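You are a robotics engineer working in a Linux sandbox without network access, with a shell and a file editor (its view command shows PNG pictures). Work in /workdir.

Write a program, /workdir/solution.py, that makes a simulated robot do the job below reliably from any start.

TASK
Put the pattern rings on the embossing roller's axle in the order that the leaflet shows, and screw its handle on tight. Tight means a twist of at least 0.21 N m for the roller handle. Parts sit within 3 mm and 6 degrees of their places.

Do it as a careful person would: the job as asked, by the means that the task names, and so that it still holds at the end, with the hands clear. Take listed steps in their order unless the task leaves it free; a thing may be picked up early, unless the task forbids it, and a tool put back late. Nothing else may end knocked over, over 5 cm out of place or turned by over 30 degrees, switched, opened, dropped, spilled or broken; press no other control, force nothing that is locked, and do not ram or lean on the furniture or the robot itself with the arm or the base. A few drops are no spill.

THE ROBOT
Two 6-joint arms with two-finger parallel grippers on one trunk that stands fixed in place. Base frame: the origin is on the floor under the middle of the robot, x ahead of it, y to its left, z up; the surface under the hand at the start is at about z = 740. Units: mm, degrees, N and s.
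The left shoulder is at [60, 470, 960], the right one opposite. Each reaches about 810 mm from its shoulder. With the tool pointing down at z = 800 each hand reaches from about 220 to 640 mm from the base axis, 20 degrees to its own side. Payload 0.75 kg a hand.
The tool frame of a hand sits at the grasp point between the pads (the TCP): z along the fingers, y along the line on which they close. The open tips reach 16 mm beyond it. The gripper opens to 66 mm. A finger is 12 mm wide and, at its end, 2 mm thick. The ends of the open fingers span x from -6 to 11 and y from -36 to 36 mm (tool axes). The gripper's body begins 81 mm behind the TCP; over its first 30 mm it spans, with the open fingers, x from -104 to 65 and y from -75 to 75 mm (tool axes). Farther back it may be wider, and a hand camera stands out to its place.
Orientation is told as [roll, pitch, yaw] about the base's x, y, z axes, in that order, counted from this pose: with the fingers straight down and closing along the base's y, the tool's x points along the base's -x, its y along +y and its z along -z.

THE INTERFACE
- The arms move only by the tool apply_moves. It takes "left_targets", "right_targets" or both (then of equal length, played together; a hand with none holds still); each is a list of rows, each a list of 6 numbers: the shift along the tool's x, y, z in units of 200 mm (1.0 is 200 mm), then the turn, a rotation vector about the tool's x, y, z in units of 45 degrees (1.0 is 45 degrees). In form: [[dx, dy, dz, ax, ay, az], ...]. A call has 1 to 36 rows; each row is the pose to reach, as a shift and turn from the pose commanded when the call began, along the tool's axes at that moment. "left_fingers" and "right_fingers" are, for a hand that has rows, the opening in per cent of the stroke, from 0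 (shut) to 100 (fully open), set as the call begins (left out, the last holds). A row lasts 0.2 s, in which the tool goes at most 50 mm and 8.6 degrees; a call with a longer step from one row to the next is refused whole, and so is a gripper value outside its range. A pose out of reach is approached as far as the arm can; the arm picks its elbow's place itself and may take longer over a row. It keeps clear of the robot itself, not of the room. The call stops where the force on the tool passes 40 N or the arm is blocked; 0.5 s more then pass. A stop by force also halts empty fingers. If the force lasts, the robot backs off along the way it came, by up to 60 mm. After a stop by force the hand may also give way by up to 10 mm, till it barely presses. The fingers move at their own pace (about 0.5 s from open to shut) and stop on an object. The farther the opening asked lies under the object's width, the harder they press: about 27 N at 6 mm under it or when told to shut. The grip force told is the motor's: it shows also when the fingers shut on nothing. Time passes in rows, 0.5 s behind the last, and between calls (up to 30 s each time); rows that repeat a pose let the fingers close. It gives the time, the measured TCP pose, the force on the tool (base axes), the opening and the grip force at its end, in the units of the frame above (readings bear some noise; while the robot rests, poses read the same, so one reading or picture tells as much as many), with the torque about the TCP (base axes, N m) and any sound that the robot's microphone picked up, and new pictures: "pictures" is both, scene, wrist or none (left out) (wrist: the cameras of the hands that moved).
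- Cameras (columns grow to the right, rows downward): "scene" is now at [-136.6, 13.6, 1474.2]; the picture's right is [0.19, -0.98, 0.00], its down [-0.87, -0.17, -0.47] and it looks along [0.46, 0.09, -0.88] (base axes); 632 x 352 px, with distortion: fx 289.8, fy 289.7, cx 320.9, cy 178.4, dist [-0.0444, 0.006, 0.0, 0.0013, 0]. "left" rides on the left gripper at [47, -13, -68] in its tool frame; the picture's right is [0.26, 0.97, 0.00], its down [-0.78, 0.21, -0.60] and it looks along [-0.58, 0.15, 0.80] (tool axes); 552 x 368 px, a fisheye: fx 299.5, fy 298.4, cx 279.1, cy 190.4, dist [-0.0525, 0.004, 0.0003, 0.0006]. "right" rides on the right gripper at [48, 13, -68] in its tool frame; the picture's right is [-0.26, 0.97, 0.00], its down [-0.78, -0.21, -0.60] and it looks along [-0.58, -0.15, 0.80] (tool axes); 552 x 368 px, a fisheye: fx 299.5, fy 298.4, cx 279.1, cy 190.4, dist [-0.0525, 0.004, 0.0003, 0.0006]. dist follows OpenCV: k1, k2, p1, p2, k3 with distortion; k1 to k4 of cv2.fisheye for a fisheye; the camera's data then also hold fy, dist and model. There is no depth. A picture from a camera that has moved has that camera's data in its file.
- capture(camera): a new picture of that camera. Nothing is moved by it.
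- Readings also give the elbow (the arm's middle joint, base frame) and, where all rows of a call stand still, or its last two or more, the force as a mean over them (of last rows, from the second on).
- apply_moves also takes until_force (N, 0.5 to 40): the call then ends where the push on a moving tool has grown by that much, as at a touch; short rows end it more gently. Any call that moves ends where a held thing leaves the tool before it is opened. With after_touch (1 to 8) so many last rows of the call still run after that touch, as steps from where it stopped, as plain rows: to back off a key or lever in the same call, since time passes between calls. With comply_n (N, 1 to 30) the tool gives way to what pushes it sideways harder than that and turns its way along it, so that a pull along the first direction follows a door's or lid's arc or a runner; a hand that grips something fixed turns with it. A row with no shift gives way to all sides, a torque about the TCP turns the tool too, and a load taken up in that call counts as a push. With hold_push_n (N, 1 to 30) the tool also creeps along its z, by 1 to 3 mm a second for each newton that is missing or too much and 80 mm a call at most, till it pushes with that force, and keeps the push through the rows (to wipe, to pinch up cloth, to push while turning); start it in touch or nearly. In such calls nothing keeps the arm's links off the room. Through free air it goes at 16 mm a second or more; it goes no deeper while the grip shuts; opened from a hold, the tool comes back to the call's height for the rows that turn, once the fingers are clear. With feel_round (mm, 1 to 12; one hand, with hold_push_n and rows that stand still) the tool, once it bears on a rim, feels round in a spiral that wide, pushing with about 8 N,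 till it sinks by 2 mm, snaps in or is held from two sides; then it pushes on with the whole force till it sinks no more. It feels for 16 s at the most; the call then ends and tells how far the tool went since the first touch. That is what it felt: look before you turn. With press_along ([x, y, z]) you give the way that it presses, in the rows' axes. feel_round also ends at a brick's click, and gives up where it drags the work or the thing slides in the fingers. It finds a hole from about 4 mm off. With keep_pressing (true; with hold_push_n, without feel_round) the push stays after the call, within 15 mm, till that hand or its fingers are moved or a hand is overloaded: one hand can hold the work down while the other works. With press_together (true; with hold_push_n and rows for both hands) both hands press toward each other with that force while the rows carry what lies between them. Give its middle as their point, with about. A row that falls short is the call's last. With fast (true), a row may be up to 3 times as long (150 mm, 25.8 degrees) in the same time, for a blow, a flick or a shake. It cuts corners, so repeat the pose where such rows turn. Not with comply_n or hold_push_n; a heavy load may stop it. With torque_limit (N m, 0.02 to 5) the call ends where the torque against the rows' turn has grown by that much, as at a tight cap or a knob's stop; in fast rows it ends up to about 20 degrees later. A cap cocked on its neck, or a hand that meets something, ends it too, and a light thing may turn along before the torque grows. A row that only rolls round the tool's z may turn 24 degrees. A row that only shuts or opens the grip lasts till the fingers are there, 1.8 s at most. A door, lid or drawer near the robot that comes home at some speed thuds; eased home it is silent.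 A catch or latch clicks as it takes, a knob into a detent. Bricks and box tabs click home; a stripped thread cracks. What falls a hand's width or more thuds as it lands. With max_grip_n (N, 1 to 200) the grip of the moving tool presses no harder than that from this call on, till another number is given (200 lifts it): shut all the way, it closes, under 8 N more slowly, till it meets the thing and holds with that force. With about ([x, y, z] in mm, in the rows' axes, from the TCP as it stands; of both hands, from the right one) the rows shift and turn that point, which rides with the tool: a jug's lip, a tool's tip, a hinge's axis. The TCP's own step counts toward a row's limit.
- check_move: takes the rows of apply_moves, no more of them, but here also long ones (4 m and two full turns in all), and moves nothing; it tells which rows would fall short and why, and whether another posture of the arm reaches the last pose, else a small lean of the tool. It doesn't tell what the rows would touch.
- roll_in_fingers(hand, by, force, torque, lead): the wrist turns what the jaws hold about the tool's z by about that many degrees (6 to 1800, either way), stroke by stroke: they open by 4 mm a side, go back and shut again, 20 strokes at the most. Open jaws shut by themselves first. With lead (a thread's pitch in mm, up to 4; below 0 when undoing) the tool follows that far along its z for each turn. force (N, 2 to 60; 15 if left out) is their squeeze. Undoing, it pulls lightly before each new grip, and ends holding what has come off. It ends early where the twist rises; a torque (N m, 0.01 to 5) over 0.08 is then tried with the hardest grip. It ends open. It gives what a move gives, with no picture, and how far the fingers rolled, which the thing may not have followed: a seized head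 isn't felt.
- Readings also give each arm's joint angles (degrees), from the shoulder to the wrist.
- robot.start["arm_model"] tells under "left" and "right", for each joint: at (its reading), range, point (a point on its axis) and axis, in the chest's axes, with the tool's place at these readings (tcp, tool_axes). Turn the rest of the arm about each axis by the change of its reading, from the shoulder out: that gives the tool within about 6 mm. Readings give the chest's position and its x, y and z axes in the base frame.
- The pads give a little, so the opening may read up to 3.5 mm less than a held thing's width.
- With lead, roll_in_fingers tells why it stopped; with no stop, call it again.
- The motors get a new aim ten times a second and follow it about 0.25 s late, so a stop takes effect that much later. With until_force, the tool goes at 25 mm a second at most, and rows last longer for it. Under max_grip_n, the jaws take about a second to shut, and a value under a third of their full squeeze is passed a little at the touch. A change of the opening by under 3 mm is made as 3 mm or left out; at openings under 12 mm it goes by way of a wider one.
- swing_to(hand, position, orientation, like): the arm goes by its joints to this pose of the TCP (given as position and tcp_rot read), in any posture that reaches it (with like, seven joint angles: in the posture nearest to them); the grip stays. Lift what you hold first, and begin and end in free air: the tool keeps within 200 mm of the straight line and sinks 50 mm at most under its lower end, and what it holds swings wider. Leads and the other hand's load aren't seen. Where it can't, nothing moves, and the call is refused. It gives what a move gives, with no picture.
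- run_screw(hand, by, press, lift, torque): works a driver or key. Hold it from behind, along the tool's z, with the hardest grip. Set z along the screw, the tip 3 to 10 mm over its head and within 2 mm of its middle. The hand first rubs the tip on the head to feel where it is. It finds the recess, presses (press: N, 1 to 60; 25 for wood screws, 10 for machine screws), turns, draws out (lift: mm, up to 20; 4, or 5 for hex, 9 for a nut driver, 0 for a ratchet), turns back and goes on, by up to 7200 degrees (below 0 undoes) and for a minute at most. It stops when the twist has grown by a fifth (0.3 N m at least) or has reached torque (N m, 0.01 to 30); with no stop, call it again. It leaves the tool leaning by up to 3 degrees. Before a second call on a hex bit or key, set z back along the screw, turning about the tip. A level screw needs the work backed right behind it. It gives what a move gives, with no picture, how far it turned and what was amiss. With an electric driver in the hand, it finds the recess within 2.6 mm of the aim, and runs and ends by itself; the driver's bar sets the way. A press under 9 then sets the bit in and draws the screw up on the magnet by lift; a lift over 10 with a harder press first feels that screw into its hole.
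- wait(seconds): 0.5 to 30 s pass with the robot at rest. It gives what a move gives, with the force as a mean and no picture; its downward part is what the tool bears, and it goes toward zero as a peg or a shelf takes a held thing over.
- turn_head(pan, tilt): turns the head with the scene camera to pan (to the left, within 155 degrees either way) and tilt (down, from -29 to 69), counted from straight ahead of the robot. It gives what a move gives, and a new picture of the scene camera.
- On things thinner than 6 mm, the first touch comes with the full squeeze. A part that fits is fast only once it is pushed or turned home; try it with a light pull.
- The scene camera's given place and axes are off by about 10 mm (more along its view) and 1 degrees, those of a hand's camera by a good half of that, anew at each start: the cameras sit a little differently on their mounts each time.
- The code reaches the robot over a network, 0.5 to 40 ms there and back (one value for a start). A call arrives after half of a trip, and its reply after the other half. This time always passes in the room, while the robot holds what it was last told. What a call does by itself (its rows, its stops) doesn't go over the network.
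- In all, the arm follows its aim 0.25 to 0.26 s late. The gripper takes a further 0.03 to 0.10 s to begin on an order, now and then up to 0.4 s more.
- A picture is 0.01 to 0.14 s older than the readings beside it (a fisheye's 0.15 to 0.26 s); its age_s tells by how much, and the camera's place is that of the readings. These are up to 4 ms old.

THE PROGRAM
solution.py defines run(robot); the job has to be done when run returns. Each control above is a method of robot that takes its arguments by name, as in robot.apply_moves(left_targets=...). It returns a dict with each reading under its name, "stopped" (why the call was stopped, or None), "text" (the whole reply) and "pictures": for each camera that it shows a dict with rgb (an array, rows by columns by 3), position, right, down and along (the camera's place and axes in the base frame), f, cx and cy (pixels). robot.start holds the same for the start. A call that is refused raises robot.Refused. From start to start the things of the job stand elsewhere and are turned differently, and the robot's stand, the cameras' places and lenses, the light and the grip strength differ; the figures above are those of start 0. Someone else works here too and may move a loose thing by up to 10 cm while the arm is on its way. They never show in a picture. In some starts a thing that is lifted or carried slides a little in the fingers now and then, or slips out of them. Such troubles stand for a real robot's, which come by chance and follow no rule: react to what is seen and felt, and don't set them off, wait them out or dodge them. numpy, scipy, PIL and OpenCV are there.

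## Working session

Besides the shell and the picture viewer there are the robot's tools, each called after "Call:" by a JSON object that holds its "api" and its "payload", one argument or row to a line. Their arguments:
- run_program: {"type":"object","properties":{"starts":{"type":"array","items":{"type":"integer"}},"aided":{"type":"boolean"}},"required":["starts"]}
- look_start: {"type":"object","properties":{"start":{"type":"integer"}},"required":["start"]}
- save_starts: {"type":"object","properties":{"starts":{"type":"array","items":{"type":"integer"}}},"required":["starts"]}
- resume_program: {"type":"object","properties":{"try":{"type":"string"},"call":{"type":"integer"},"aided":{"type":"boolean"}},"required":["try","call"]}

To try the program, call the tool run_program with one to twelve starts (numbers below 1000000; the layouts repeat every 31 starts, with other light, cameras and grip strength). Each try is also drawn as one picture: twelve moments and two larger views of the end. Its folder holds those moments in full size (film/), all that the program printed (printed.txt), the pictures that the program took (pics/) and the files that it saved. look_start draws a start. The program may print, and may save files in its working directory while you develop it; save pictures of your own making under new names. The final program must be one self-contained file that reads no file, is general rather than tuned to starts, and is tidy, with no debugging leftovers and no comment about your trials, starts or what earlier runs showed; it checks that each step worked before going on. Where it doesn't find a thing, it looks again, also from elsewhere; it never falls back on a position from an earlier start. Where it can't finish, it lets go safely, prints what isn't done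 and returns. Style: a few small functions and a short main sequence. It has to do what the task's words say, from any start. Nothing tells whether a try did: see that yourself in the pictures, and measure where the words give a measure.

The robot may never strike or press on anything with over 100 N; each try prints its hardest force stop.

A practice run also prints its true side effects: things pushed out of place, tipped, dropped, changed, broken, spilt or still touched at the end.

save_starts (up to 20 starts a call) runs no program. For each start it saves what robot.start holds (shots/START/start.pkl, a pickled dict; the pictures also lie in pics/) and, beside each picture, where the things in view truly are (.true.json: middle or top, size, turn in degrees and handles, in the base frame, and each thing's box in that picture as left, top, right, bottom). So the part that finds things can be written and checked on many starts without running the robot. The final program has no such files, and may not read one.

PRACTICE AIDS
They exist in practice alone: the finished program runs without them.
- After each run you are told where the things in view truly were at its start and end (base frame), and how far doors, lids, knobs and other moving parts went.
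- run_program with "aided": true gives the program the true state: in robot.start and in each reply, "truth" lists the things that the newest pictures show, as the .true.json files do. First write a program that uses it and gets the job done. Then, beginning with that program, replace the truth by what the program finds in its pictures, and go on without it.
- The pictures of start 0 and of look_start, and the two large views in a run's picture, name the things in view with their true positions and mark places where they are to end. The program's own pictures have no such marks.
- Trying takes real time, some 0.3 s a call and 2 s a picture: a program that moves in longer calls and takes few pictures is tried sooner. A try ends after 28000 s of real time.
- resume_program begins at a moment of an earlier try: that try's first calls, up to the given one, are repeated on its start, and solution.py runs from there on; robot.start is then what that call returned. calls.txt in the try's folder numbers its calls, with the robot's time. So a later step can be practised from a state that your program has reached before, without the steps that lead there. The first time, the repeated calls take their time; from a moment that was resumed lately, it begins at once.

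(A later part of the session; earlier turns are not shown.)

Call:
{"api": "run_program", "payload": {
  "starts": [520001,520002,520003,520004,520005,520006,520007,520008,520009,520010,520011,520012]
}}

```text
start 520001: the program ran to its end; ended at 842 s after 459 calls; force stops 0; side effects: none; picture: runs/046_start520001/film.png
truly, at the start (base frame, mm): guide ring middle [490.0, 139.0, 744.0], turned -173.0 degrees; spacer ring middle [630.0, -314.0, 745.0], turned 89.0 degrees; fluted ring middle [337.0, -138.0, 744.0], turned 48.0 degrees; ribbed ring middle [461.0, -226.0, 747.0], turned 27.0 degrees; beaded ring middle [596.0, 202.0, 745.0], turned -153.0 degrees; quilted ring middle [320.0, 52.0, 751.0], turned 18.0 degrees; beaded ring middle [423.0, -92.0, 745.0], turned -118.0 degrees; ribbed ring middle [333.0, 158.0, 747.0], turned 38.0 degrees; fluted ring middle [404.0, 31.0, 744.0], turned -20.0 degrees; spacer ring middle [360.0, 245.0, 745.0], turned -41.0 degrees; guide ring middle [362.0, -274.0, 744.0], turned 53.0 degrees; roller handle middle [531.0, 67.0, 754.0], turned 165.0 degrees; roller axle middle [490.0, -40.0, 845.0], turned -90.0 degrees; sugar rose middle [342.0, 410.0, 781.0], turned -90.0 degrees; heart topper middle [394.0, 435.0, 796.0], turned -90.0 degrees; short pillar middle [446.0, 410.0, 796.0], turned -90.0 degrees
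truly, at the end (base frame, mm): guide ring middle [490.0, -40.0, 806.0], turned -167.0 degrees; spacer ring middle [490.0, -40.0, 816.0], turned 126.0 degrees; fluted ring middle [490.0, -40.0, 906.0], turned 78.0 degrees; ribbed ring middle [490.0, -40.0, 894.0], turned 69.0 degrees; beaded ring middle [490.0, -40.0, 882.0], turned -168.0 degrees; quilted ring middle [490.0, -40.0, 866.0], turned 6.0 degrees; beaded ring middle [490.0, -40.0, 850.0], turned -133.0 degrees; ribbed ring middle [490.0, -40.0, 837.0], turned 13.0 degrees; fluted ring middle [490.0, -40.0, 825.0], turned -34.0 degrees; spacer ring middle [490.0, -40.0, 916.0], turned -19.0 degrees; guide ring middle [490.0, -40.0, 925.0], turned 83.0 degrees; roller handle middle [490.0, -40.0, 957.0], turned -171.0 degrees; heart topper middle [394.0, 435.0, 796.0], turned -90.0 degrees; sugar rose middle [342.0, 410.0, 781.0], turned -90.0 degrees; sugar rose middle [342.0, 460.0, 781.0], turned -90.0 degrees; sugar rose middle [342.0, 510.0, 781.0], turned -90.0 degrees
truly, parts that move: pink macaron box right front ear turns from 90 (shut) to 0 (open) degrees: -0 at the start, -0 to -0 on the way, -0 at the end; pink macaron box inner wall turns from 90 (shut) to 0 (open) degrees: 0 at the start, 0 to 0 on the way, 0 at the end; pink macaron box wall top turns from 90 (shut) to 0 (open) degrees: -0 at the start, -0 to -0 on the way, -0 at the end; pink macaron box front wall turns from 90 (shut) to 0 (open) degrees: -0 at the start, -0 to -0 on the way, -0 at the end; pink macaron box left front ear turns from 90 (shut) to 0 (open) degrees: -0 at the start, -0 to -0 on the way, -0 at the end
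The rings are on the axle and the handle is tight.

start 520002: the program ran to its end; ended at 844 s after 446 calls; force stops 0; side effects: none; picture: runs/046_start520002/film.png
truly, at the start (base frame, mm): guide ring middle [359.0, 191.0, 744.0], turned 147.0 degrees; spacer ring middle [390.0, -171.0, 745.0], turned -94.0 degrees; fluted ring middle [382.0, 75.0, 744.0], turned 36.0 degrees; ribbed ring middle [611.0, -145.0, 747.0], turned -34.0 degrees; beaded ring middle [473.0, -1.0, 745.0], turned -67.0 degrees; quilted ring middle [513.0, 240.0, 751.0], turned -129.0 degrees; beaded ring middle [375.0, -295.0, 745.0], turned 36.0 degrees; ribbed ring middle [635.0, 51.0, 747.0], turned -31.0 degrees; fluted ring middle [583.0, -330.0, 744.0], turned 152.0 degrees; spacer ring middle [468.0, 123.0, 745.0], turned -116.0 degrees; guide ring middle [614.0, 154.0, 744.0], turned 39.0 degrees; roller handle middle [471.0, -84.0, 754.0], turned 180.0 degrees; pink macaron box inner wall middle [462.0, -388.0, 741.0], turned to 0.0 degrees (shut 90.0, open 0.0); roller axle middle [540.0, 10.0, 845.0], turned -90.0 degrees; pink macaron box wall top middle [462.0, -415.0, 741.0], turned to -0.0 degrees (shut 90.0, open 0.0); pink macaron box right front ear middle [366.0, -441.0, 741.0], turned to -0.0 degrees (shut 90.0, open 0.0)
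truly, at the end (base frame, mm): guide ring middle [540.0, 10.0, 925.0], turned 160.0 degrees; spacer ring middle [541.0, 10.0, 916.0], turned -77.0 degrees; fluted ring middle [540.0, 10.0, 825.0], turned 20.0 degrees; ribbed ring middle [541.0, 10.0, 837.0], turned -21.0 degrees; beaded ring middle [540.0, 10.0, 850.0], turned -74.0 degrees; quilted ring middle [540.0, 10.0, 866.0], turned -127.0 degrees; beaded ring middle [541.0, 10.0, 882.0], turned 69.0 degrees; ribbed ring middle [541.0, 10.0, 894.0], turned -39.0 degrees; fluted ring middle [541.0, 10.0, 906.0], turned -163.0 degrees; guide ring middle [540.0, 10.0, 806.0], turned 36.0 degrees; roller handle middle [540.0, 10.0, 957.0], turned -160.0 degrees; sugar rose middle [392.0, 460.0, 781.0], turned -90.0 degrees; heart topper middle [444.0, 485.0, 796.0], turned -90.0 degrees; sugar rose middle [392.0, 510.0, 781.0], turned -90.0 degrees; sugar rose middle [392.0, 560.0, 781.0], turned -90.0 degrees; pink macaron box right front ear middle [366.0, -441.0, 741.0], turned to -0.0 degrees (shut 90.0, open 0.0)
truly, parts that move: pink macaron box inner wall turns from 90 (shut) to 0 (open) degrees: 0 at the start, 0 to 0 on the way, 0 at the end; pink macaron box wall top turns from 90 (shut) to 0 (open) degrees: -0 at the start, -0 to -0 on the way, -0 at the end; pink macaron box right front ear turns from 90 (shut) to 0 (open) degrees: -0 at the start, -0 to -0 on the way, -0 at the end; pink macaron box right side turns from 90 (shut) to 0 (open) degrees: -0 at the start, -0 to -0 on the way, -0 at the end; pink macaron box front wall turns from 90 (shut) to 0 (open) degrees: -0 at the start, -0 to -0 on the way, -0 at the end; pink macaron box left front ear turns from 90 (shut) to 0 (open) degrees: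 -0 at the start, -0 to -0 on the way, -0 at the end
The rings are on the axle and the handle is tight.

start 520003: the program ran to its end; ended at 829 s after 473 calls; force stops 0; side effects: none; picture: runs/046_start520003/film.png
truly, at the start (base frame, mm): guide ring middle [417.0, -73.0, 744.0], turned -90.0 degrees; spacer ring middle [431.0, -227.0, 745.0], turned -21.0 degrees; fluted ring middle [323.0, -67.0, 744.0], turned 44.0 degrees; ribbed ring middle [312.0, -172.0, 747.0], turned -20.0 degrees; beaded ring middle [328.0, 187.0, 745.0], turned -121.0 degrees; quilted ring middle [570.0, 14.0, 751.0], turned -128.0 degrees; beaded ring middle [532.0, -150.0, 745.0], turned 88.0 degrees; ribbed ring middle [458.0, 210.0, 747.0], turned -158.0 degrees; fluted ring middle [506.0, -286.0, 744.0], turned -88.0 degrees; spacer ring middle [465.0, 105.0, 745.0], turned 6.0 degrees; guide ring middle [352.0, 25.0, 744.0], turned 114.0 degrees; roller handle middle [457.0, 42.0, 754.0], turned 37.0 degrees; roller axle middle [490.0, -40.0, 845.0], turned -90.0 degrees; sugar rose middle [342.0, 410.0, 781.0], turned -90.0 degrees; short pillar middle [446.0, 410.0, 796.0], turned -90.0 degrees; heart topper middle [394.0, 435.0, 796.0], turned -90.0 degrees
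truly, at the end (base frame, mm): guide ring middle [491.0, -40.0, 806.0], turned -83.0 degrees; spacer ring middle [490.0, -40.0, 916.0], turned 10.0 degrees; fluted ring middle [490.0, -40.0, 825.0], turned 57.0 degrees; ribbed ring middle [490.0, -40.0, 837.0], turned -3.0 degrees; beaded ring middle [490.0, -40.0, 882.0], turned -104.0 degrees; quilted ring middle [490.0, -40.0, 866.0], turned -117.0 degrees; beaded ring middle [490.0, -40.0, 850.0], turned 97.0 degrees; ribbed ring middle [490.0, -40.0, 894.0], turned -155.0 degrees; fluted ring middle [490.0, -40.0, 906.0], turned -47.0 degrees; spacer ring middle [491.0, -40.0, 816.0], turned 29.0 degrees; guide ring middle [490.0, -40.0, 925.0], turned 144.0 degrees; roller handle middle [490.0, -40.0, 957.0], turned -154.0 degrees; heart topper middle [394.0, 435.0, 796.0], turned -90.0 degrees; sugar rose middle [342.0, 410.0, 781.0], turned -90.0 degrees; sugar rose middle [342.0, 460.0, 781.0], turned -90.0 degrees; sugar rose middle [342.0, 510.0, 781.0], turned -90.0 degrees
truly, parts that move: pink macaron box right front ear turns from 90 (shut) to 0 (open) degrees: -0 at the start, -0 to -0 on the way, -0 at the end; pink macaron box inner wall turns from 90 (shut) to 0 (open) degrees: 0 at the start, 0 to 0 on the way, 0 at the end; pink macaron box wall top turns from 90 (shut) to 0 (open) degrees: -0 at the start, -0 to -0 on the way, -0 at the end; pink macaron box front wall turns from 90 (shut) to 0 (open) degrees: -0 at the start, -0 to -0 on the way, -0 at the end; pink macaron box left front ear turns from 90 (shut) to 0 (open) degrees: -0 at the start, -0 to -0 on the way, -0 at the end
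The rings are on the axle and the handle is tight.

start 520004: the program ran to its end; ended at 896 s after 468 calls; force stops 0; side effects: none; picture: runs/046_start520004/film.png
truly, at the start (base frame, mm): guide ring middle [421.0, 233.0, 744.0], turned -90.0 degrees; spacer ring middle [354.0, 26.0, 745.0], turned -136.0 degrees; fluted ring middle [506.0, 57.0, 744.0], turned 151.0 degrees; ribbed ring middle [323.0, -52.0, 747.0], turned 68.0 degrees; beaded ring middle [530.0, 184.0, 745.0], turned -12.0 degrees; quilted ring middle [529.0, -29.0, 751.0], turned 74.0 degrees; beaded ring middle [534.0, -203.0, 745.0], turned 126.0 degrees; ribbed ring middle [311.0, 242.0, 747.0], turned 106.0 degrees; fluted ring middle [368.0, 105.0, 744.0], turned -137.0 degrees; spacer ring middle [281.0, 110.0, 745.0], turned 16.0 degrees; guide ring middle [476.0, -319.0, 744.0], turned -40.0 degrees; roller handle middle [321.0, -219.0, 754.0], turned 93.0 degrees; roller axle middle [440.0, 10.0, 845.0], turned -90.0 degrees; sugar rose middle [292.0, 460.0, 781.0], turned -90.0 degrees; short pillar middle [396.0, 460.0, 796.0], turned -90.0 degrees; long pillar middle [448.0, 460.0, 802.0], turned -90.0 degrees
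truly, at the end (base frame, mm): guide ring middle [441.0, 10.0, 806.0], turned -89.0 degrees; fluted ring middle [440.0, 10.0, 906.0], turned -167.0 degrees; ribbed ring middle [441.0, 10.0, 837.0], turned 91.0 degrees; beaded ring middle [440.0, 11.0, 850.0], turned -31.0 degrees; quilted ring middle [440.0, 10.0, 866.0], turned 42.0 degrees; beaded ring middle [440.0, 10.0, 882.0], turned 169.0 degrees; ribbed ring middle [440.0, 10.0, 894.0], turned 77.0 degrees; fluted ring middle [440.0, 10.0, 825.0], turned -148.0 degrees; guide ring middle [441.0, 10.0, 925.0], turned 9.0 degrees; roller handle middle [440.0, 10.0, 957.0], turned -153.0 degrees; heart topper middle [344.0, 485.0, 796.0], turned -90.0 degrees; sugar rose middle [292.0, 460.0, 781.0], turned -90.0 degrees; short pillar middle [396.0, 460.0, 796.0], turned -90.0 degrees; sugar rose middle [292.0, 510.0, 781.0], turned -90.0 degrees; short pillar middle [396.0, 510.0, 796.0], turned -90.0 degrees; long pillar middle [448.0, 460.0, 802.0], turned -90.0 degrees
truly, parts that move: pink macaron box right front ear turns from 90 (shut) to 0 (open) degrees: -0 at the start, -0 to -0 on the way, -0 at the end; pink macaron box wall top turns from 90 (shut) to 0 (open) degrees: -0 at the start, -0 to -0 on the way, -0 at the end; pink macaron box inner wall turns from 90 (shut) to 0 (open) degrees: 0 at the start, 0 to 0 on the way, 0 at the end; pink macaron box front wall turns from 90 (shut) to 0 (open) degrees: -0 at the start, -0 to -0 on the way, -0 at the end; pink macaron box left front ear turns from 90 (shut) to 0 (open) degrees: -0 at the start, -0 to -0 on the way, -0 at the end
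Trying again: the black part is not where it was
The rings are on the axle and the handle is tight.

start 520005: the program ran to its end; ended at 858 s after 462 calls; force stops 0; side effects: none; picture: runs/046_start520005/film.png
truly, at the start (base frame, mm): guide ring middle [424.0, 141.0, 744.0], turned 130.0 degrees; spacer ring middle [348.0, -10.0, 745.0], turned -25.0 degrees; fluted ring middle [445.0, 13.0, 744.0], turned -13.0 degrees; ribbed ring middle [612.0, -247.0, 747.0], turned -121.0 degrees; beaded ring middle [593.0, 126.0, 745.0], turned -155.0 degrees; quilted ring middle [624.0, -83.0, 751.0], turned -93.0 degrees; beaded ring middle [333.0, 107.0, 745.0], turned 149.0 degrees; ribbed ring middle [410.0, 238.0, 747.0], turned 58.0 degrees; fluted ring middle [451.0, -226.0, 744.0], turned -177.0 degrees; spacer ring middle [492.0, -98.0, 745.0], turned 92.0 degrees; guide ring middle [630.0, 36.0, 744.0], turned -54.0 degrees; roller handle middle [520.0, 140.0, 754.0], turned 79.0 degrees; roller axle middle [540.0, 10.0, 845.0], turned -90.0 degrees; sugar rose middle [392.0, 460.0, 781.0], turned -90.0 degrees; heart topper middle [444.0, 485.0, 796.0], turned -90.0 degrees; short pillar middle [496.0, 460.0, 796.0], turned -90.0 degrees
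truly, at the end (base frame, mm): guide ring middle [540.0, 10.0, 925.0], turned 147.0 degrees; spacer ring middle [540.0, 10.0, 916.0], turned 24.0 degrees; fluted ring middle [540.0, 10.0, 825.0], turned -21.0 degrees; ribbed ring middle [541.0, 10.0, 837.0], turned -90.0 degrees; beaded ring middle [540.0, 10.0, 850.0], turned -167.0 degrees; quilted ring middle [540.0, 10.0, 866.0], turned -84.0 degrees; beaded ring middle [540.0, 10.0, 882.0], turned 126.0 degrees; ribbed ring middle [540.0, 10.0, 894.0], turned 72.0 degrees; fluted ring middle [540.0, 10.0, 906.0], turned -132.0 degrees; guide ring middle [540.0, 10.0, 806.0], turned -76.0 degrees; roller handle middle [540.0, 10.0, 957.0], turned 103.0 degrees; sugar rose middle [392.0, 460.0, 781.0], turned -90.0 degrees; heart topper middle [444.0, 485.0, 796.0], turned -90.0 degrees; sugar rose middle [392.0, 510.0, 781.0], turned -90.0 degrees; sugar rose middle [392.0, 560.0, 781.0], turned -90.0 degrees; pink macaron box right front ear middle [366.0, -441.0, 741.0], turned to -0.0 degrees (shut 90.0, open 0.0)
truly, parts that move: pink macaron box right front ear turns from 90 (shut) to 0 (open) degrees: -0 at the start, -0 to -0 on the way, -0 at the end; pink macaron box right side turns from 90 (shut) to 0 (open) degrees: -0 at the start, -0 to -0 on the way, -0 at the end; pink macaron box wall top turns from 90 (shut) to 0 (open) degrees: -0 at the start, -0 to -0 on the way, -0 at the end; pink macaron box inner wall turns from 90 (shut) to 0 (open) degrees: 0 at the start, 0 to 0 on the way, 0 at the end; pink macaron box left front ear turns from 90 (shut) to 0 (open) degrees: -0 at the start, -0 to -0 on the way, -0 at the end; pink macaron box front wall turns from 90 (shut) to 0 (open) degrees: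 -0 at the start, -0 to -0 on the way, -0 at the end
The rings are on the axle and the handle is tight.

start 520006: the program ran to its end; ended at 834 s after 458 calls; force stops 0; side effects: none; picture: runs/046_start520006/film.png
truly, at the start (base frame, mm): guide ring middle [466.0, 242.0, 744.0], turned -179.0 degrees; spacer ring middle [379.0, -75.0, 745.0], turned -3.0 degrees; fluted ring middle [482.0, 133.0, 744.0], turned 118.0 degrees; ribbed ring middle [531.0, -195.0, 747.0], turned -90.0 degrees; beaded ring middle [582.0, 115.0, 745.0], turned -123.0 degrees; quilted ring middle [316.0, 192.0, 751.0], turned -154.0 degrees; beaded ring middle [354.0, -271.0, 745.0], turned 24.0 degrees; ribbed ring middle [339.0, 48.0, 747.0], turned 132.0 degrees; fluted ring middle [514.0, -97.0, 744.0], turned -114.0 degrees; spacer ring middle [405.0, 173.0, 745.0], turned -99.0 degrees; guide ring middle [553.0, 16.0, 744.0], turned 172.0 degrees; roller handle middle [649.0, -219.0, 754.0], turned -170.0 degrees; roller axle middle [490.0, 10.0, 845.0], turned -90.0 degrees; short pillar middle [446.0, 460.0, 796.0], turned -90.0 degrees; sugar rose middle [342.0, 460.0, 781.0], turned -90.0 degrees; heart topper middle [394.0, 485.0, 796.0], turned -90.0 degrees
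truly, at the end (base frame, mm): guide ring middle [490.0, 10.0, 806.0], turned -167.0 degrees; fluted ring middle [490.0, 10.0, 906.0], turned 121.0 degrees; ribbed ring middle [490.0, 10.0, 894.0], turned -54.0 degrees; beaded ring middle [490.0, 10.0, 882.0], turned -89.0 degrees; quilted ring middle [490.0, 10.0, 866.0], turned -146.0 degrees; beaded ring middle [490.0, 10.0, 850.0], turned 56.0 degrees; ribbed ring middle [490.0, 10.0, 837.0], turned 125.0 degrees; fluted ring middle [490.0, 10.0, 825.0], turned -99.0 degrees; spacer ring middle [490.0, 10.0, 916.0], turned -90.0 degrees; guide ring middle [490.0, 10.0, 925.0], turned -156.0 degrees; roller handle middle [490.0, 10.0, 957.0], turned 98.0 degrees; sugar rose middle [342.0, 460.0, 781.0], turned -90.0 degrees; heart topper middle [394.0, 485.0, 796.0], turned -90.0 degrees; sugar rose middle [342.0, 510.0, 781.0], turned -90.0 degrees; short pillar middle [446.0, 460.0, 796.0], turned -90.0 degrees; sugar rose middle [342.0, 560.0, 781.0], turned -90.0 degrees
truly, parts that move: pink macaron box right front ear turns from 90 (shut) to 0 (open) degrees: -0 at the start, -0 to -0 on the way, -0 at the end; pink macaron box inner wall turns from 90 (shut) to 0 (open) degrees: 0 at the start, 0 to 0 on the way, 0 at the end; pink macaron box wall top turns from 90 (shut) to 0 (open) degrees: -0 at the start, -0 to -0 on the way, -0 at the end; pink macaron box front wall turns from 90 (shut) to 0 (open) degrees: -0 at the start, -0 to -0 on the way, -0 at the end; pink macaron box left front ear turns from 90 (shut) to 0 (open) degrees: -0 at the start, -0 to -0 on the way, -0 at the end
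The rings are on the axle and the handle is tight.

start 520007: the program ran to its end; ended at 851 s after 470 calls; force stops 0; side effects: none; picture: runs/046_start520007/film.png
truly, at the start (base frame, mm): guide ring middle [359.0, 26.0, 744.0], turned 40.0 degrees; spacer ring middle [587.0, 172.0, 745.0], turned -173.0 degrees; fluted ring middle [520.0, -91.0, 744.0], turned 59.0 degrees; ribbed ring middle [430.0, -136.0, 747.0], turned 73.0 degrees; beaded ring middle [612.0, 104.0, 745.0], turned -89.0 degrees; quilted ring middle [444.0, 48.0, 751.0], turned -3.0 degrees; beaded ring middle [537.0, -176.0, 745.0], turned 8.0 degrees; ribbed ring middle [443.0, 263.0, 747.0], turned 72.0 degrees; fluted ring middle [386.0, 124.0, 744.0], turned 63.0 degrees; spacer ring middle [351.0, 229.0, 745.0], turned 35.0 degrees; guide ring middle [610.0, 3.0, 744.0], turned 166.0 degrees; roller handle middle [477.0, 188.0, 754.0], turned 169.0 degrees; roller axle middle [540.0, 60.0, 845.0], turned -90.0 degrees; pink macaron box inner wall middle [462.0, -338.0, 741.0], turned to 0.0 degrees (shut 90.0, open 0.0); pink macaron box right front ear middle [366.0, -391.0, 741.0], turned to -0.0 degrees (shut 90.0, open 0.0); pink macaron box wall top middle [462.0, -365.0, 741.0], turned to -0.0 degrees (shut 90.0, open 0.0)
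truly, at the end (base frame, mm): guide ring middle [539.0, 60.0, 806.0], turned 68.0 degrees; fluted ring middle [540.0, 60.0, 906.0], turned 86.0 degrees; ribbed ring middle [540.0, 60.0, 837.0], turned 94.0 degrees; beaded ring middle [540.0, 60.0, 882.0], turned -63.0 degrees; quilted ring middle [540.0, 60.0, 866.0], turned 3.0 degrees; beaded ring middle [540.0, 60.0, 850.0], turned 43.0 degrees; ribbed ring middle [540.0, 60.0, 894.0], turned 77.0 degrees; spacer ring middle [540.0, 60.0, 916.0], turned 51.0 degrees; guide ring middle [540.0, 60.0, 925.0], turned 176.0 degrees; roller handle middle [540.0, 60.0, 957.0], turned 120.0 degrees; sugar rose middle [392.0, 510.0, 781.0], turned -90.0 degrees; heart topper middle [444.0, 535.0, 796.0], turned -90.0 degrees; pink macaron box right front ear middle [366.0, -391.0, 741.0], turned to -0.0 degrees (shut 90.0, open 0.0); sugar rose middle [392.0, 560.0, 781.0], turned -90.0 degrees; pink macaron box right side middle [366.0, -493.0, 741.0], turned to -0.0 degrees (shut 90.0, open 0.0); short pillar middle [496.0, 510.0, 796.0], turned -90.0 degrees
truly, parts that move: pink macaron box inner wall turns from 90 (shut) to 0 (open) degrees: 0 at the start, 0 to 0 on the way, 0 at the end; pink macaron box right front ear turns from 90 (shut) to 0 (open) degrees: -0 at the start, -0 to -0 on the way, -0 at the end; pink macaron box wall top turns from 90 (shut) to 0 (open) degrees: -0 at the start, -0 to -0 on the way, -0 at the end; pink macaron box right side turns from 90 (shut) to 0 (open) degrees: -0 at the start, -0 to -0 on the way, -0 at the end; pink macaron box front wall turns from 90 (shut) to 0 (open) degrees: -0 at the start, -0 to -0 on the way, -0 at the end; pink macaron box left front ear turns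 from 90 (shut) to 0 (open) degrees: -0 at the start, -0 to -0 on the way, -0 at the end
The rings are on the axle and the handle is tight.

start 520008: the program ran to its end; ended at 877 s after 494 calls; force stops 0; side effects: none; picture: runs/046_start520008/film.png
truly, at the start (base frame, mm): guide ring middle [614.0, 312.0, 744.0], turned -30.0 degrees; spacer ring middle [352.0, -139.0, 745.0], turned -179.0 degrees; fluted ring middle [463.0, 205.0, 744.0], turned 154.0 degrees; ribbed ring middle [465.0, 118.0, 747.0], turned -70.0 degrees; beaded ring middle [361.0, 346.0, 745.0], turned 106.0 degrees; quilted ring middle [635.0, 43.0, 751.0], turned -169.0 degrees; beaded ring middle [547.0, -213.0, 745.0], turned -37.0 degrees; ribbed ring middle [347.0, 47.0, 747.0], turned 120.0 degrees; fluted ring middle [382.0, -47.0, 744.0], turned -134.0 degrees; spacer ring middle [605.0, 388.0, 745.0], turned 111.0 degrees; guide ring middle [485.0, -108.0, 744.0], turned 2.0 degrees; roller handle middle [655.0, -156.0, 754.0], turned 65.0 degrees; roller axle middle [540.0, 110.0, 845.0], turned -90.0 degrees; pink macaron box inner wall middle [462.0, -288.0, 741.0], turned to 0.0 degrees (shut 90.0, open 0.0); pink macaron box wall top middle [462.0, -315.0, 741.0], turned to -0.0 degrees (shut 90.0, open 0.0); pink macaron box right front ear middle [367.0, -341.0, 741.0], turned to -0.0 degrees (shut 90.0, open 0.0)
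truly, at the end (base frame, mm): guide ring middle [539.0, 110.0, 806.0], turned -41.0 degrees; spacer ring middle [540.0, 110.0, 816.0], turned -153.0 degrees; fluted ring middle [540.0, 110.0, 906.0], turned 169.0 degrees; ribbed ring middle [540.0, 110.0, 837.0], turned -87.0 degrees; beaded ring middle [540.0, 110.0, 850.0], turned 110.0 degrees; quilted ring middle [540.0, 110.0, 866.0], turned -142.0 degrees; beaded ring middle [540.0, 110.0, 882.0], turned 10.0 degrees; ribbed ring middle [540.0, 110.0, 894.0], turned 157.0 degrees; fluted ring middle [540.0, 110.0, 825.0], turned -113.0 degrees; spacer ring middle [540.0, 110.0, 916.0], turned 79.0 degrees; guide ring middle [540.0, 110.0, 925.0], turned 0.0 degrees; roller handle middle [540.0, 110.0, 957.0], turned 125.0 degrees; pink macaron box right side middle [366.0, -443.0, 741.0], turned to -0.0 degrees (shut 90.0, open 0.0); sugar rose middle [392.0, 560.0, 781.0], turned -90.0 degrees; pink macaron box right front ear middle [367.0, -341.0, 741.0], turned to -0.0 degrees (shut 90.0, open 0.0); heart topper middle [444.0, 585.0, 796.0], turned -90.0 degrees
truly, parts that move: pink macaron box inner wall turns from 90 (shut) to 0 (open) degrees: 0 at the start, 0 to 0 on the way, 0 at the end; pink macaron box wall top turns from 90 (shut) to 0 (open) degrees: -0 at the start, -0 to -0 on the way, -0 at the end; pink macaron box right front ear turns from 90 (shut) to 0 (open) degrees: -0 at the start, -0 to -0 on the way, -0 at the end; pink macaron box right side turns from 90 (shut) to 0 (open) degrees: -0 at the start, -0 to -0 on the way, -0 at the end; pink macaron box right back ear turns from 90 (shut) to 0 (open) degrees: 0 at the start, 0 to 0 on the way, 0 at the end; pink macaron box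 front wall turns from 90 (shut) to 0 (open) degrees: -0 at the start, -0 to -0 on the way, -0 at the end; pink macaron box left front ear turns from 90 (shut) to 0 (open) degrees: -0 at the start, -0 to -0 on the way, -0 at the end
The rings are on the axle and the handle is tight.

start 520009: the program ran to its end; ended at 946 s after 476 calls; force stops 0; side effects: none; picture: runs/046_start520009/film.png
truly, at the start (base frame, mm): guide ring middle [493.0, 219.0, 744.0], turned -96.0 degrees; spacer ring middle [263.0, 167.0, 745.0], turned -91.0 degrees; fluted ring middle [398.0, 166.0, 744.0], turned -43.0 degrees; ribbed ring middle [533.0, -238.0, 747.0], turned -17.0 degrees; beaded ring middle [404.0, 271.0, 745.0], turned -120.0 degrees; quilted ring middle [501.0, -76.0, 751.0], turned 42.0 degrees; beaded ring middle [378.0, -153.0, 745.0], turned 21.0 degrees; ribbed ring middle [267.0, 59.0, 747.0], turned 106.0 degrees; fluted ring middle [514.0, 25.0, 744.0], turned 20.0 degrees; spacer ring middle [374.0, -31.0, 745.0], turned -32.0 degrees; guide ring middle [292.0, -113.0, 744.0], turned 152.0 degrees; roller handle middle [457.0, -219.0, 754.0], turned -39.0 degrees; roller axle middle [440.0, 60.0, 845.0], turned -90.0 degrees; pink macaron box inner wall middle [362.0, -338.0, 741.0], turned to 0.0 degrees (shut 90.0, open 0.0); leaflet middle [695.0, 66.0, 873.0], turned -89.0 degrees; pink macaron box wall top middle [362.0, -365.0, 741.0], turned to -0.0 degrees (shut 90.0, open 0.0)
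truly, at the end (base frame, mm): guide ring middle [440.0, 60.0, 925.0], turned -98.0 degrees; spacer ring middle [440.0, 60.0, 916.0], turned -133.0 degrees; fluted ring middle [440.0, 60.0, 825.0], turned -32.0 degrees; ribbed ring middle [440.0, 60.0, 894.0], turned 29.0 degrees; beaded ring middle [440.0, 60.0, 882.0], turned -121.0 degrees; quilted ring middle [440.0, 59.0, 866.0], turned 33.0 degrees; beaded ring middle [440.0, 60.0, 850.0], turned 33.0 degrees; ribbed ring middle [440.0, 60.0, 837.0], turned 169.0 degrees; fluted ring middle [440.0, 60.0, 906.0], turned -1.0 degrees; guide ring middle [440.0, 60.0, 806.0], turned 172.0 degrees; roller handle middle [440.0, 60.0, 957.0], turned 173.0 degrees; heart topper middle [344.0, 535.0, 796.0], turned -90.0 degrees; sugar rose middle [292.0, 510.0, 781.0], turned -90.0 degrees; short pillar middle [396.0, 510.0, 796.0], turned -90.0 degrees; sugar rose middle [292.0, 560.0, 781.0], turned -90.0 degrees; long pillar middle [448.0, 510.0, 802.0], turned -90.0 degrees
truly, parts that move: pink macaron box inner wall turns from 90 (shut) to 0 (open) degrees: 0 at the start, 0 to 0 on the way, 0 at the end; pink macaron box wall top turns from 90 (shut) to 0 (open) degrees: -0 at the start, -0 to -0 on the way, -0 at the end; pink macaron box right front ear turns from 90 (shut) to 0 (open) degrees: -0 at the start, -0 to -0 on the way, -0 at the end; pink macaron box front wall turns from 90 (shut) to 0 (open) degrees: -0 at the start, -0 to -0 on the way, -0 at the end; pink macaron box left front ear turns from 90 (shut) to 0 (open) degrees: -0 at the start, -0 to -0 on the way, -0 at the end
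Trying again: the pink part is not where it was
The rings are on the axle and the handle is tight.

start 520010: the program ran to its end; ended at 828 s after 450 calls; force stops 0; side effects: none; picture: runs/046_start520010/film.png
truly, at the start (base frame, mm): guide ring middle [390.0, 153.0, 744.0], turned 45.0 degrees; spacer ring middle [610.0, -303.0, 745.0], turned 101.0 degrees; fluted ring middle [536.0, -185.0, 744.0], turned 104.0 degrees; ribbed ring middle [295.0, -256.0, 747.0], turned 141.0 degrees; beaded ring middle [533.0, 159.0, 745.0], turned 179.0 degrees; quilted ring middle [499.0, 44.0, 751.0], turned -178.0 degrees; beaded ring middle [403.0, -269.0, 745.0], turned -161.0 degrees; ribbed ring middle [546.0, -105.0, 747.0], turned 160.0 degrees; fluted ring middle [413.0, -168.0, 744.0], turned -55.0 degrees; spacer ring middle [344.0, 46.0, 745.0], turned -37.0 degrees; guide ring middle [502.0, -292.0, 744.0], turned 47.0 degrees; roller handle middle [382.0, -23.0, 754.0], turned -38.0 degrees; roller axle middle [490.0, -40.0, 845.0], turned -90.0 degrees; pink macaron box inner wall middle [412.0, -438.0, 741.0], turned to 0.0 degrees (shut 90.0, open 0.0); pink macaron box wall top middle [412.0, -465.0, 741.0], turned to -0.0 degrees (shut 90.0, open 0.0); pink macaron box right front ear middle [316.0, -491.0, 741.0], turned to -0.0 degrees (shut 90.0, open 0.0)
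truly, at the end (base frame, mm): guide ring middle [489.0, -41.0, 806.0], turned 42.0 degrees; fluted ring middle [490.0, -40.0, 906.0], turned 116.0 degrees; ribbed ring middle [490.0, -40.0, 894.0], turned 162.0 degrees; beaded ring middle [490.0, -40.0, 850.0], turned 179.0 degrees; quilted ring middle [490.0, -40.0, 866.0], turned -161.0 degrees; beaded ring middle [490.0, -40.0, 882.0], turned -128.0 degrees; ribbed ring middle [490.0, -41.0, 837.0], turned 148.0 degrees; fluted ring middle [490.0, -41.0, 825.0], turned -32.0 degrees; guide ring middle [490.0, -40.0, 925.0], turned 89.0 degrees; roller handle middle [490.0, -40.0, 957.0], turned 170.0 degrees; heart topper middle [394.0, 435.0, 796.0], turned -90.0 degrees; sugar rose middle [342.0, 410.0, 781.0], turned -90.0 degrees; sugar rose middle [342.0, 460.0, 781.0], turned -90.0 degrees; sugar rose middle [342.0, 510.0, 781.0], turned -90.0 degrees; short pillar middle [446.0, 410.0, 796.0], turned -90.0 degrees; short pillar middle [446.0, 460.0, 796.0], turned -90.0 degrees
truly, parts that move: pink macaron box inner wall turns from 90 (shut) to 0 (open) degrees: 0 at the start, 0 to 0 on the way, 0 at the end; pink macaron box wall top turns from 90 (shut) to 0 (open) degrees: -0 at the start, -0 to -0 on the way, -0 at the end; pink macaron box right front ear turns from 90 (shut) to 0 (open) degrees: -0 at the start, -0 to -0 on the way, -0 at the end; pink macaron box front wall turns from 90 (shut) to 0 (open) degrees: -0 at the start, -0 to -0 on the way, -0 at the end; pink macaron box left front ear turns from 90 (shut) to 0 (open) degrees: -0 at the start, -0 to -0 on the way, -0 at the end
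The rings are on the axle and the handle is tight.

start 520011: the program ran to its end; ended at 787 s after 440 calls; force stops 0; side effects: none; picture: runs/046_start520011/film.png
truly, at the start (base frame, mm): guide ring middle [494.0, 117.0, 744.0], turned 67.0 degrees; spacer ring middle [499.0, -192.0, 745.0], turned -159.0 degrees; fluted ring middle [420.0, -104.0, 744.0], turned -166.0 degrees; ribbed ring middle [400.0, 13.0, 747.0], turned 167.0 degrees; beaded ring middle [323.0, 38.0, 745.0], turned 103.0 degrees; quilted ring middle [579.0, -136.0, 751.0], turned -73.0 degrees; beaded ring middle [569.0, -399.0, 745.0], turned 59.0 degrees; ribbed ring middle [350.0, 124.0, 747.0], turned 140.0 degrees; fluted ring middle [434.0, -299.0, 744.0], turned 10.0 degrees; spacer ring middle [336.0, -114.0, 745.0], turned 170.0 degrees; guide ring middle [333.0, -332.0, 744.0], turned 97.0 degrees; roller handle middle [551.0, -41.0, 754.0], turned 135.0 degrees; roller axle middle [490.0, -90.0, 845.0], turned -90.0 degrees; sugar rose middle [342.0, 360.0, 781.0], turned -90.0 degrees; short pillar middle [446.0, 360.0, 796.0], turned -90.0 degrees; heart topper middle [394.0, 385.0, 796.0], turned -90.0 degrees
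truly, at the end (base frame, mm): guide ring middle [490.0, -90.0, 806.0], turned 71.0 degrees; fluted ring middle [491.0, -90.0, 825.0], turned -154.0 degrees; ribbed ring middle [491.0, -90.0, 837.0], turned 162.0 degrees; beaded ring middle [490.0, -90.0, 850.0], turned 80.0 degrees; quilted ring middle [490.0, -90.0, 866.0], turned -105.0 degrees; beaded ring middle [490.0, -90.0, 882.0], turned 112.0 degrees; ribbed ring middle [490.0, -90.0, 894.0], turned 116.0 degrees; fluted ring middle [491.0, -90.0, 906.0], turned 56.0 degrees; guide ring middle [491.0, -90.0, 925.0], turned 85.0 degrees; roller handle middle [490.0, -90.0, 957.0], turned -152.0 degrees; heart topper middle [394.0, 385.0, 796.0], turned -90.0 degrees; sugar rose middle [342.0, 410.0, 781.0], turned -90.0 degrees; sugar rose middle [342.0, 360.0, 781.0], turned -90.0 degrees; sugar rose middle [342.0, 460.0, 781.0], turned -90.0 degrees; sugar rose middle [342.0, 510.0, 781.0], turned -90.0 degrees; large sugar rose middle [394.0, 485.0, 783.0], turned -90.0 degrees
truly, parts that move: pink macaron box right front ear turns from 90 (shut) to 0 (open) degrees: -0 at the start, -0 to -0 on the way, -0 at the end; pink macaron box inner wall turns from 90 (shut) to 0 (open) degrees: 0 at the start, 0 to 0 on the way, 0 at the end; pink macaron box wall top turns from 90 (shut) to 0 (open) degrees: -0 at the start, -0 to -0 on the way, -0 at the end; pink macaron box front wall turns from 90 (shut) to 0 (open) degrees: -0 at the start, -0 to -0 on the way, -0 at the end; pink macaron box left front ear turns from 90 (shut) to 0 (open) degrees: -0 at the start, -0 to -0 on the way, -0 at the end
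The rings are on the axle and the handle is tight.

start 520012: the program ran to its end; ended at 831 s after 435 calls; force stops 0; side effects: none; picture: runs/046_start520012/film.png
truly, at the start (base frame, mm): guide ring middle [533.0, 40.0, 744.0], turned -35.0 degrees; spacer ring middle [621.0, -215.0, 745.0], turned -8.0 degrees; fluted ring middle [449.0, 169.0, 744.0], turned 52.0 degrees; ribbed ring middle [285.0, -210.0, 747.0], turned -94.0 degrees; beaded ring middle [537.0, 218.0, 745.0], turned -121.0 degrees; quilted ring middle [342.0, 171.0, 751.0], turned -103.0 degrees; beaded ring middle [300.0, -120.0, 745.0], turned -25.0 degrees; ribbed ring middle [357.0, 253.0, 747.0], turned -127.0 degrees; fluted ring middle [441.0, -26.0, 744.0], turned -23.0 degrees; spacer ring middle [406.0, 329.0, 745.0], turned 18.0 degrees; guide ring middle [320.0, -2.0, 744.0], turned 152.0 degrees; roller handle middle [371.0, -106.0, 754.0], turned 103.0 degrees; roller axle middle [440.0, 60.0, 845.0], turned -90.0 degrees; pink macaron box inner wall middle [362.0, -338.0, 741.0], turned to 0.0 degrees (shut 90.0, open 0.0); pink macaron box wall top middle [362.0, -365.0, 741.0], turned to -0.0 degrees (shut 90.0, open 0.0); pink macaron box front wall middle [362.0, -392.0, 741.0], turned to -0.0 degrees (shut 90.0, open 0.0)
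truly, at the end (base frame, mm): guide ring middle [440.0, 60.0, 925.0], turned -8.0 degrees; spacer ring middle [440.0, 60.0, 816.0], turned 23.0 degrees; fluted ring middle [440.0, 60.0, 906.0], turned 58.0 degrees; ribbed ring middle [440.0, 60.0, 894.0], turned -122.0 degrees; beaded ring middle [440.0, 60.0, 882.0], turned -143.0 degrees; quilted ring middle [440.0, 60.0, 866.0], turned -117.0 degrees; beaded ring middle [440.0, 60.0, 850.0], turned -8.0 degrees; ribbed ring middle [440.0, 59.0, 837.0], turned -121.0 degrees; fluted ring middle [440.0, 59.0, 825.0], turned -21.0 degrees; spacer ring middle [440.0, 60.0, 916.0], turned 10.0 degrees; guide ring middle [440.0, 60.0, 806.0], turned -174.0 degrees; roller handle middle [440.0, 60.0, 957.0], turned 179.0 degrees; heart topper middle [344.0, 535.0, 796.0], turned -90.0 degrees; sugar rose middle [292.0, 510.0, 781.0], turned -90.0 degrees; short pillar middle [396.0, 510.0, 796.0], turned -90.0 degrees; sugar rose middle [292.0, 560.0, 781.0], turned -90.0 degrees
truly, parts that move: pink macaron box inner wall turns from 90 (shut) to 0 (open) degrees: 0 at the start, 0 to 0 on the way, 0 at the end; pink macaron box wall top turns from 90 (shut) to 0 (open) degrees: -0 at the start, -0 to -0 on the way, -0 at the end; pink macaron box front wall turns from 90 (shut) to 0 (open) degrees: -0 at the start, -0 to -0 on the way, -0 at the end; pink macaron box right front ear turns from 90 (shut) to 0 (open) degrees: -0 at the start, -0 to -0 on the way, -0 at the end; pink macaron box left front ear turns from 90 (shut) to 0 (open) degrees: -0 at the start, -0 to -0 on the way, -0 at the end
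The rings are on the axle and the handle is tight.
```

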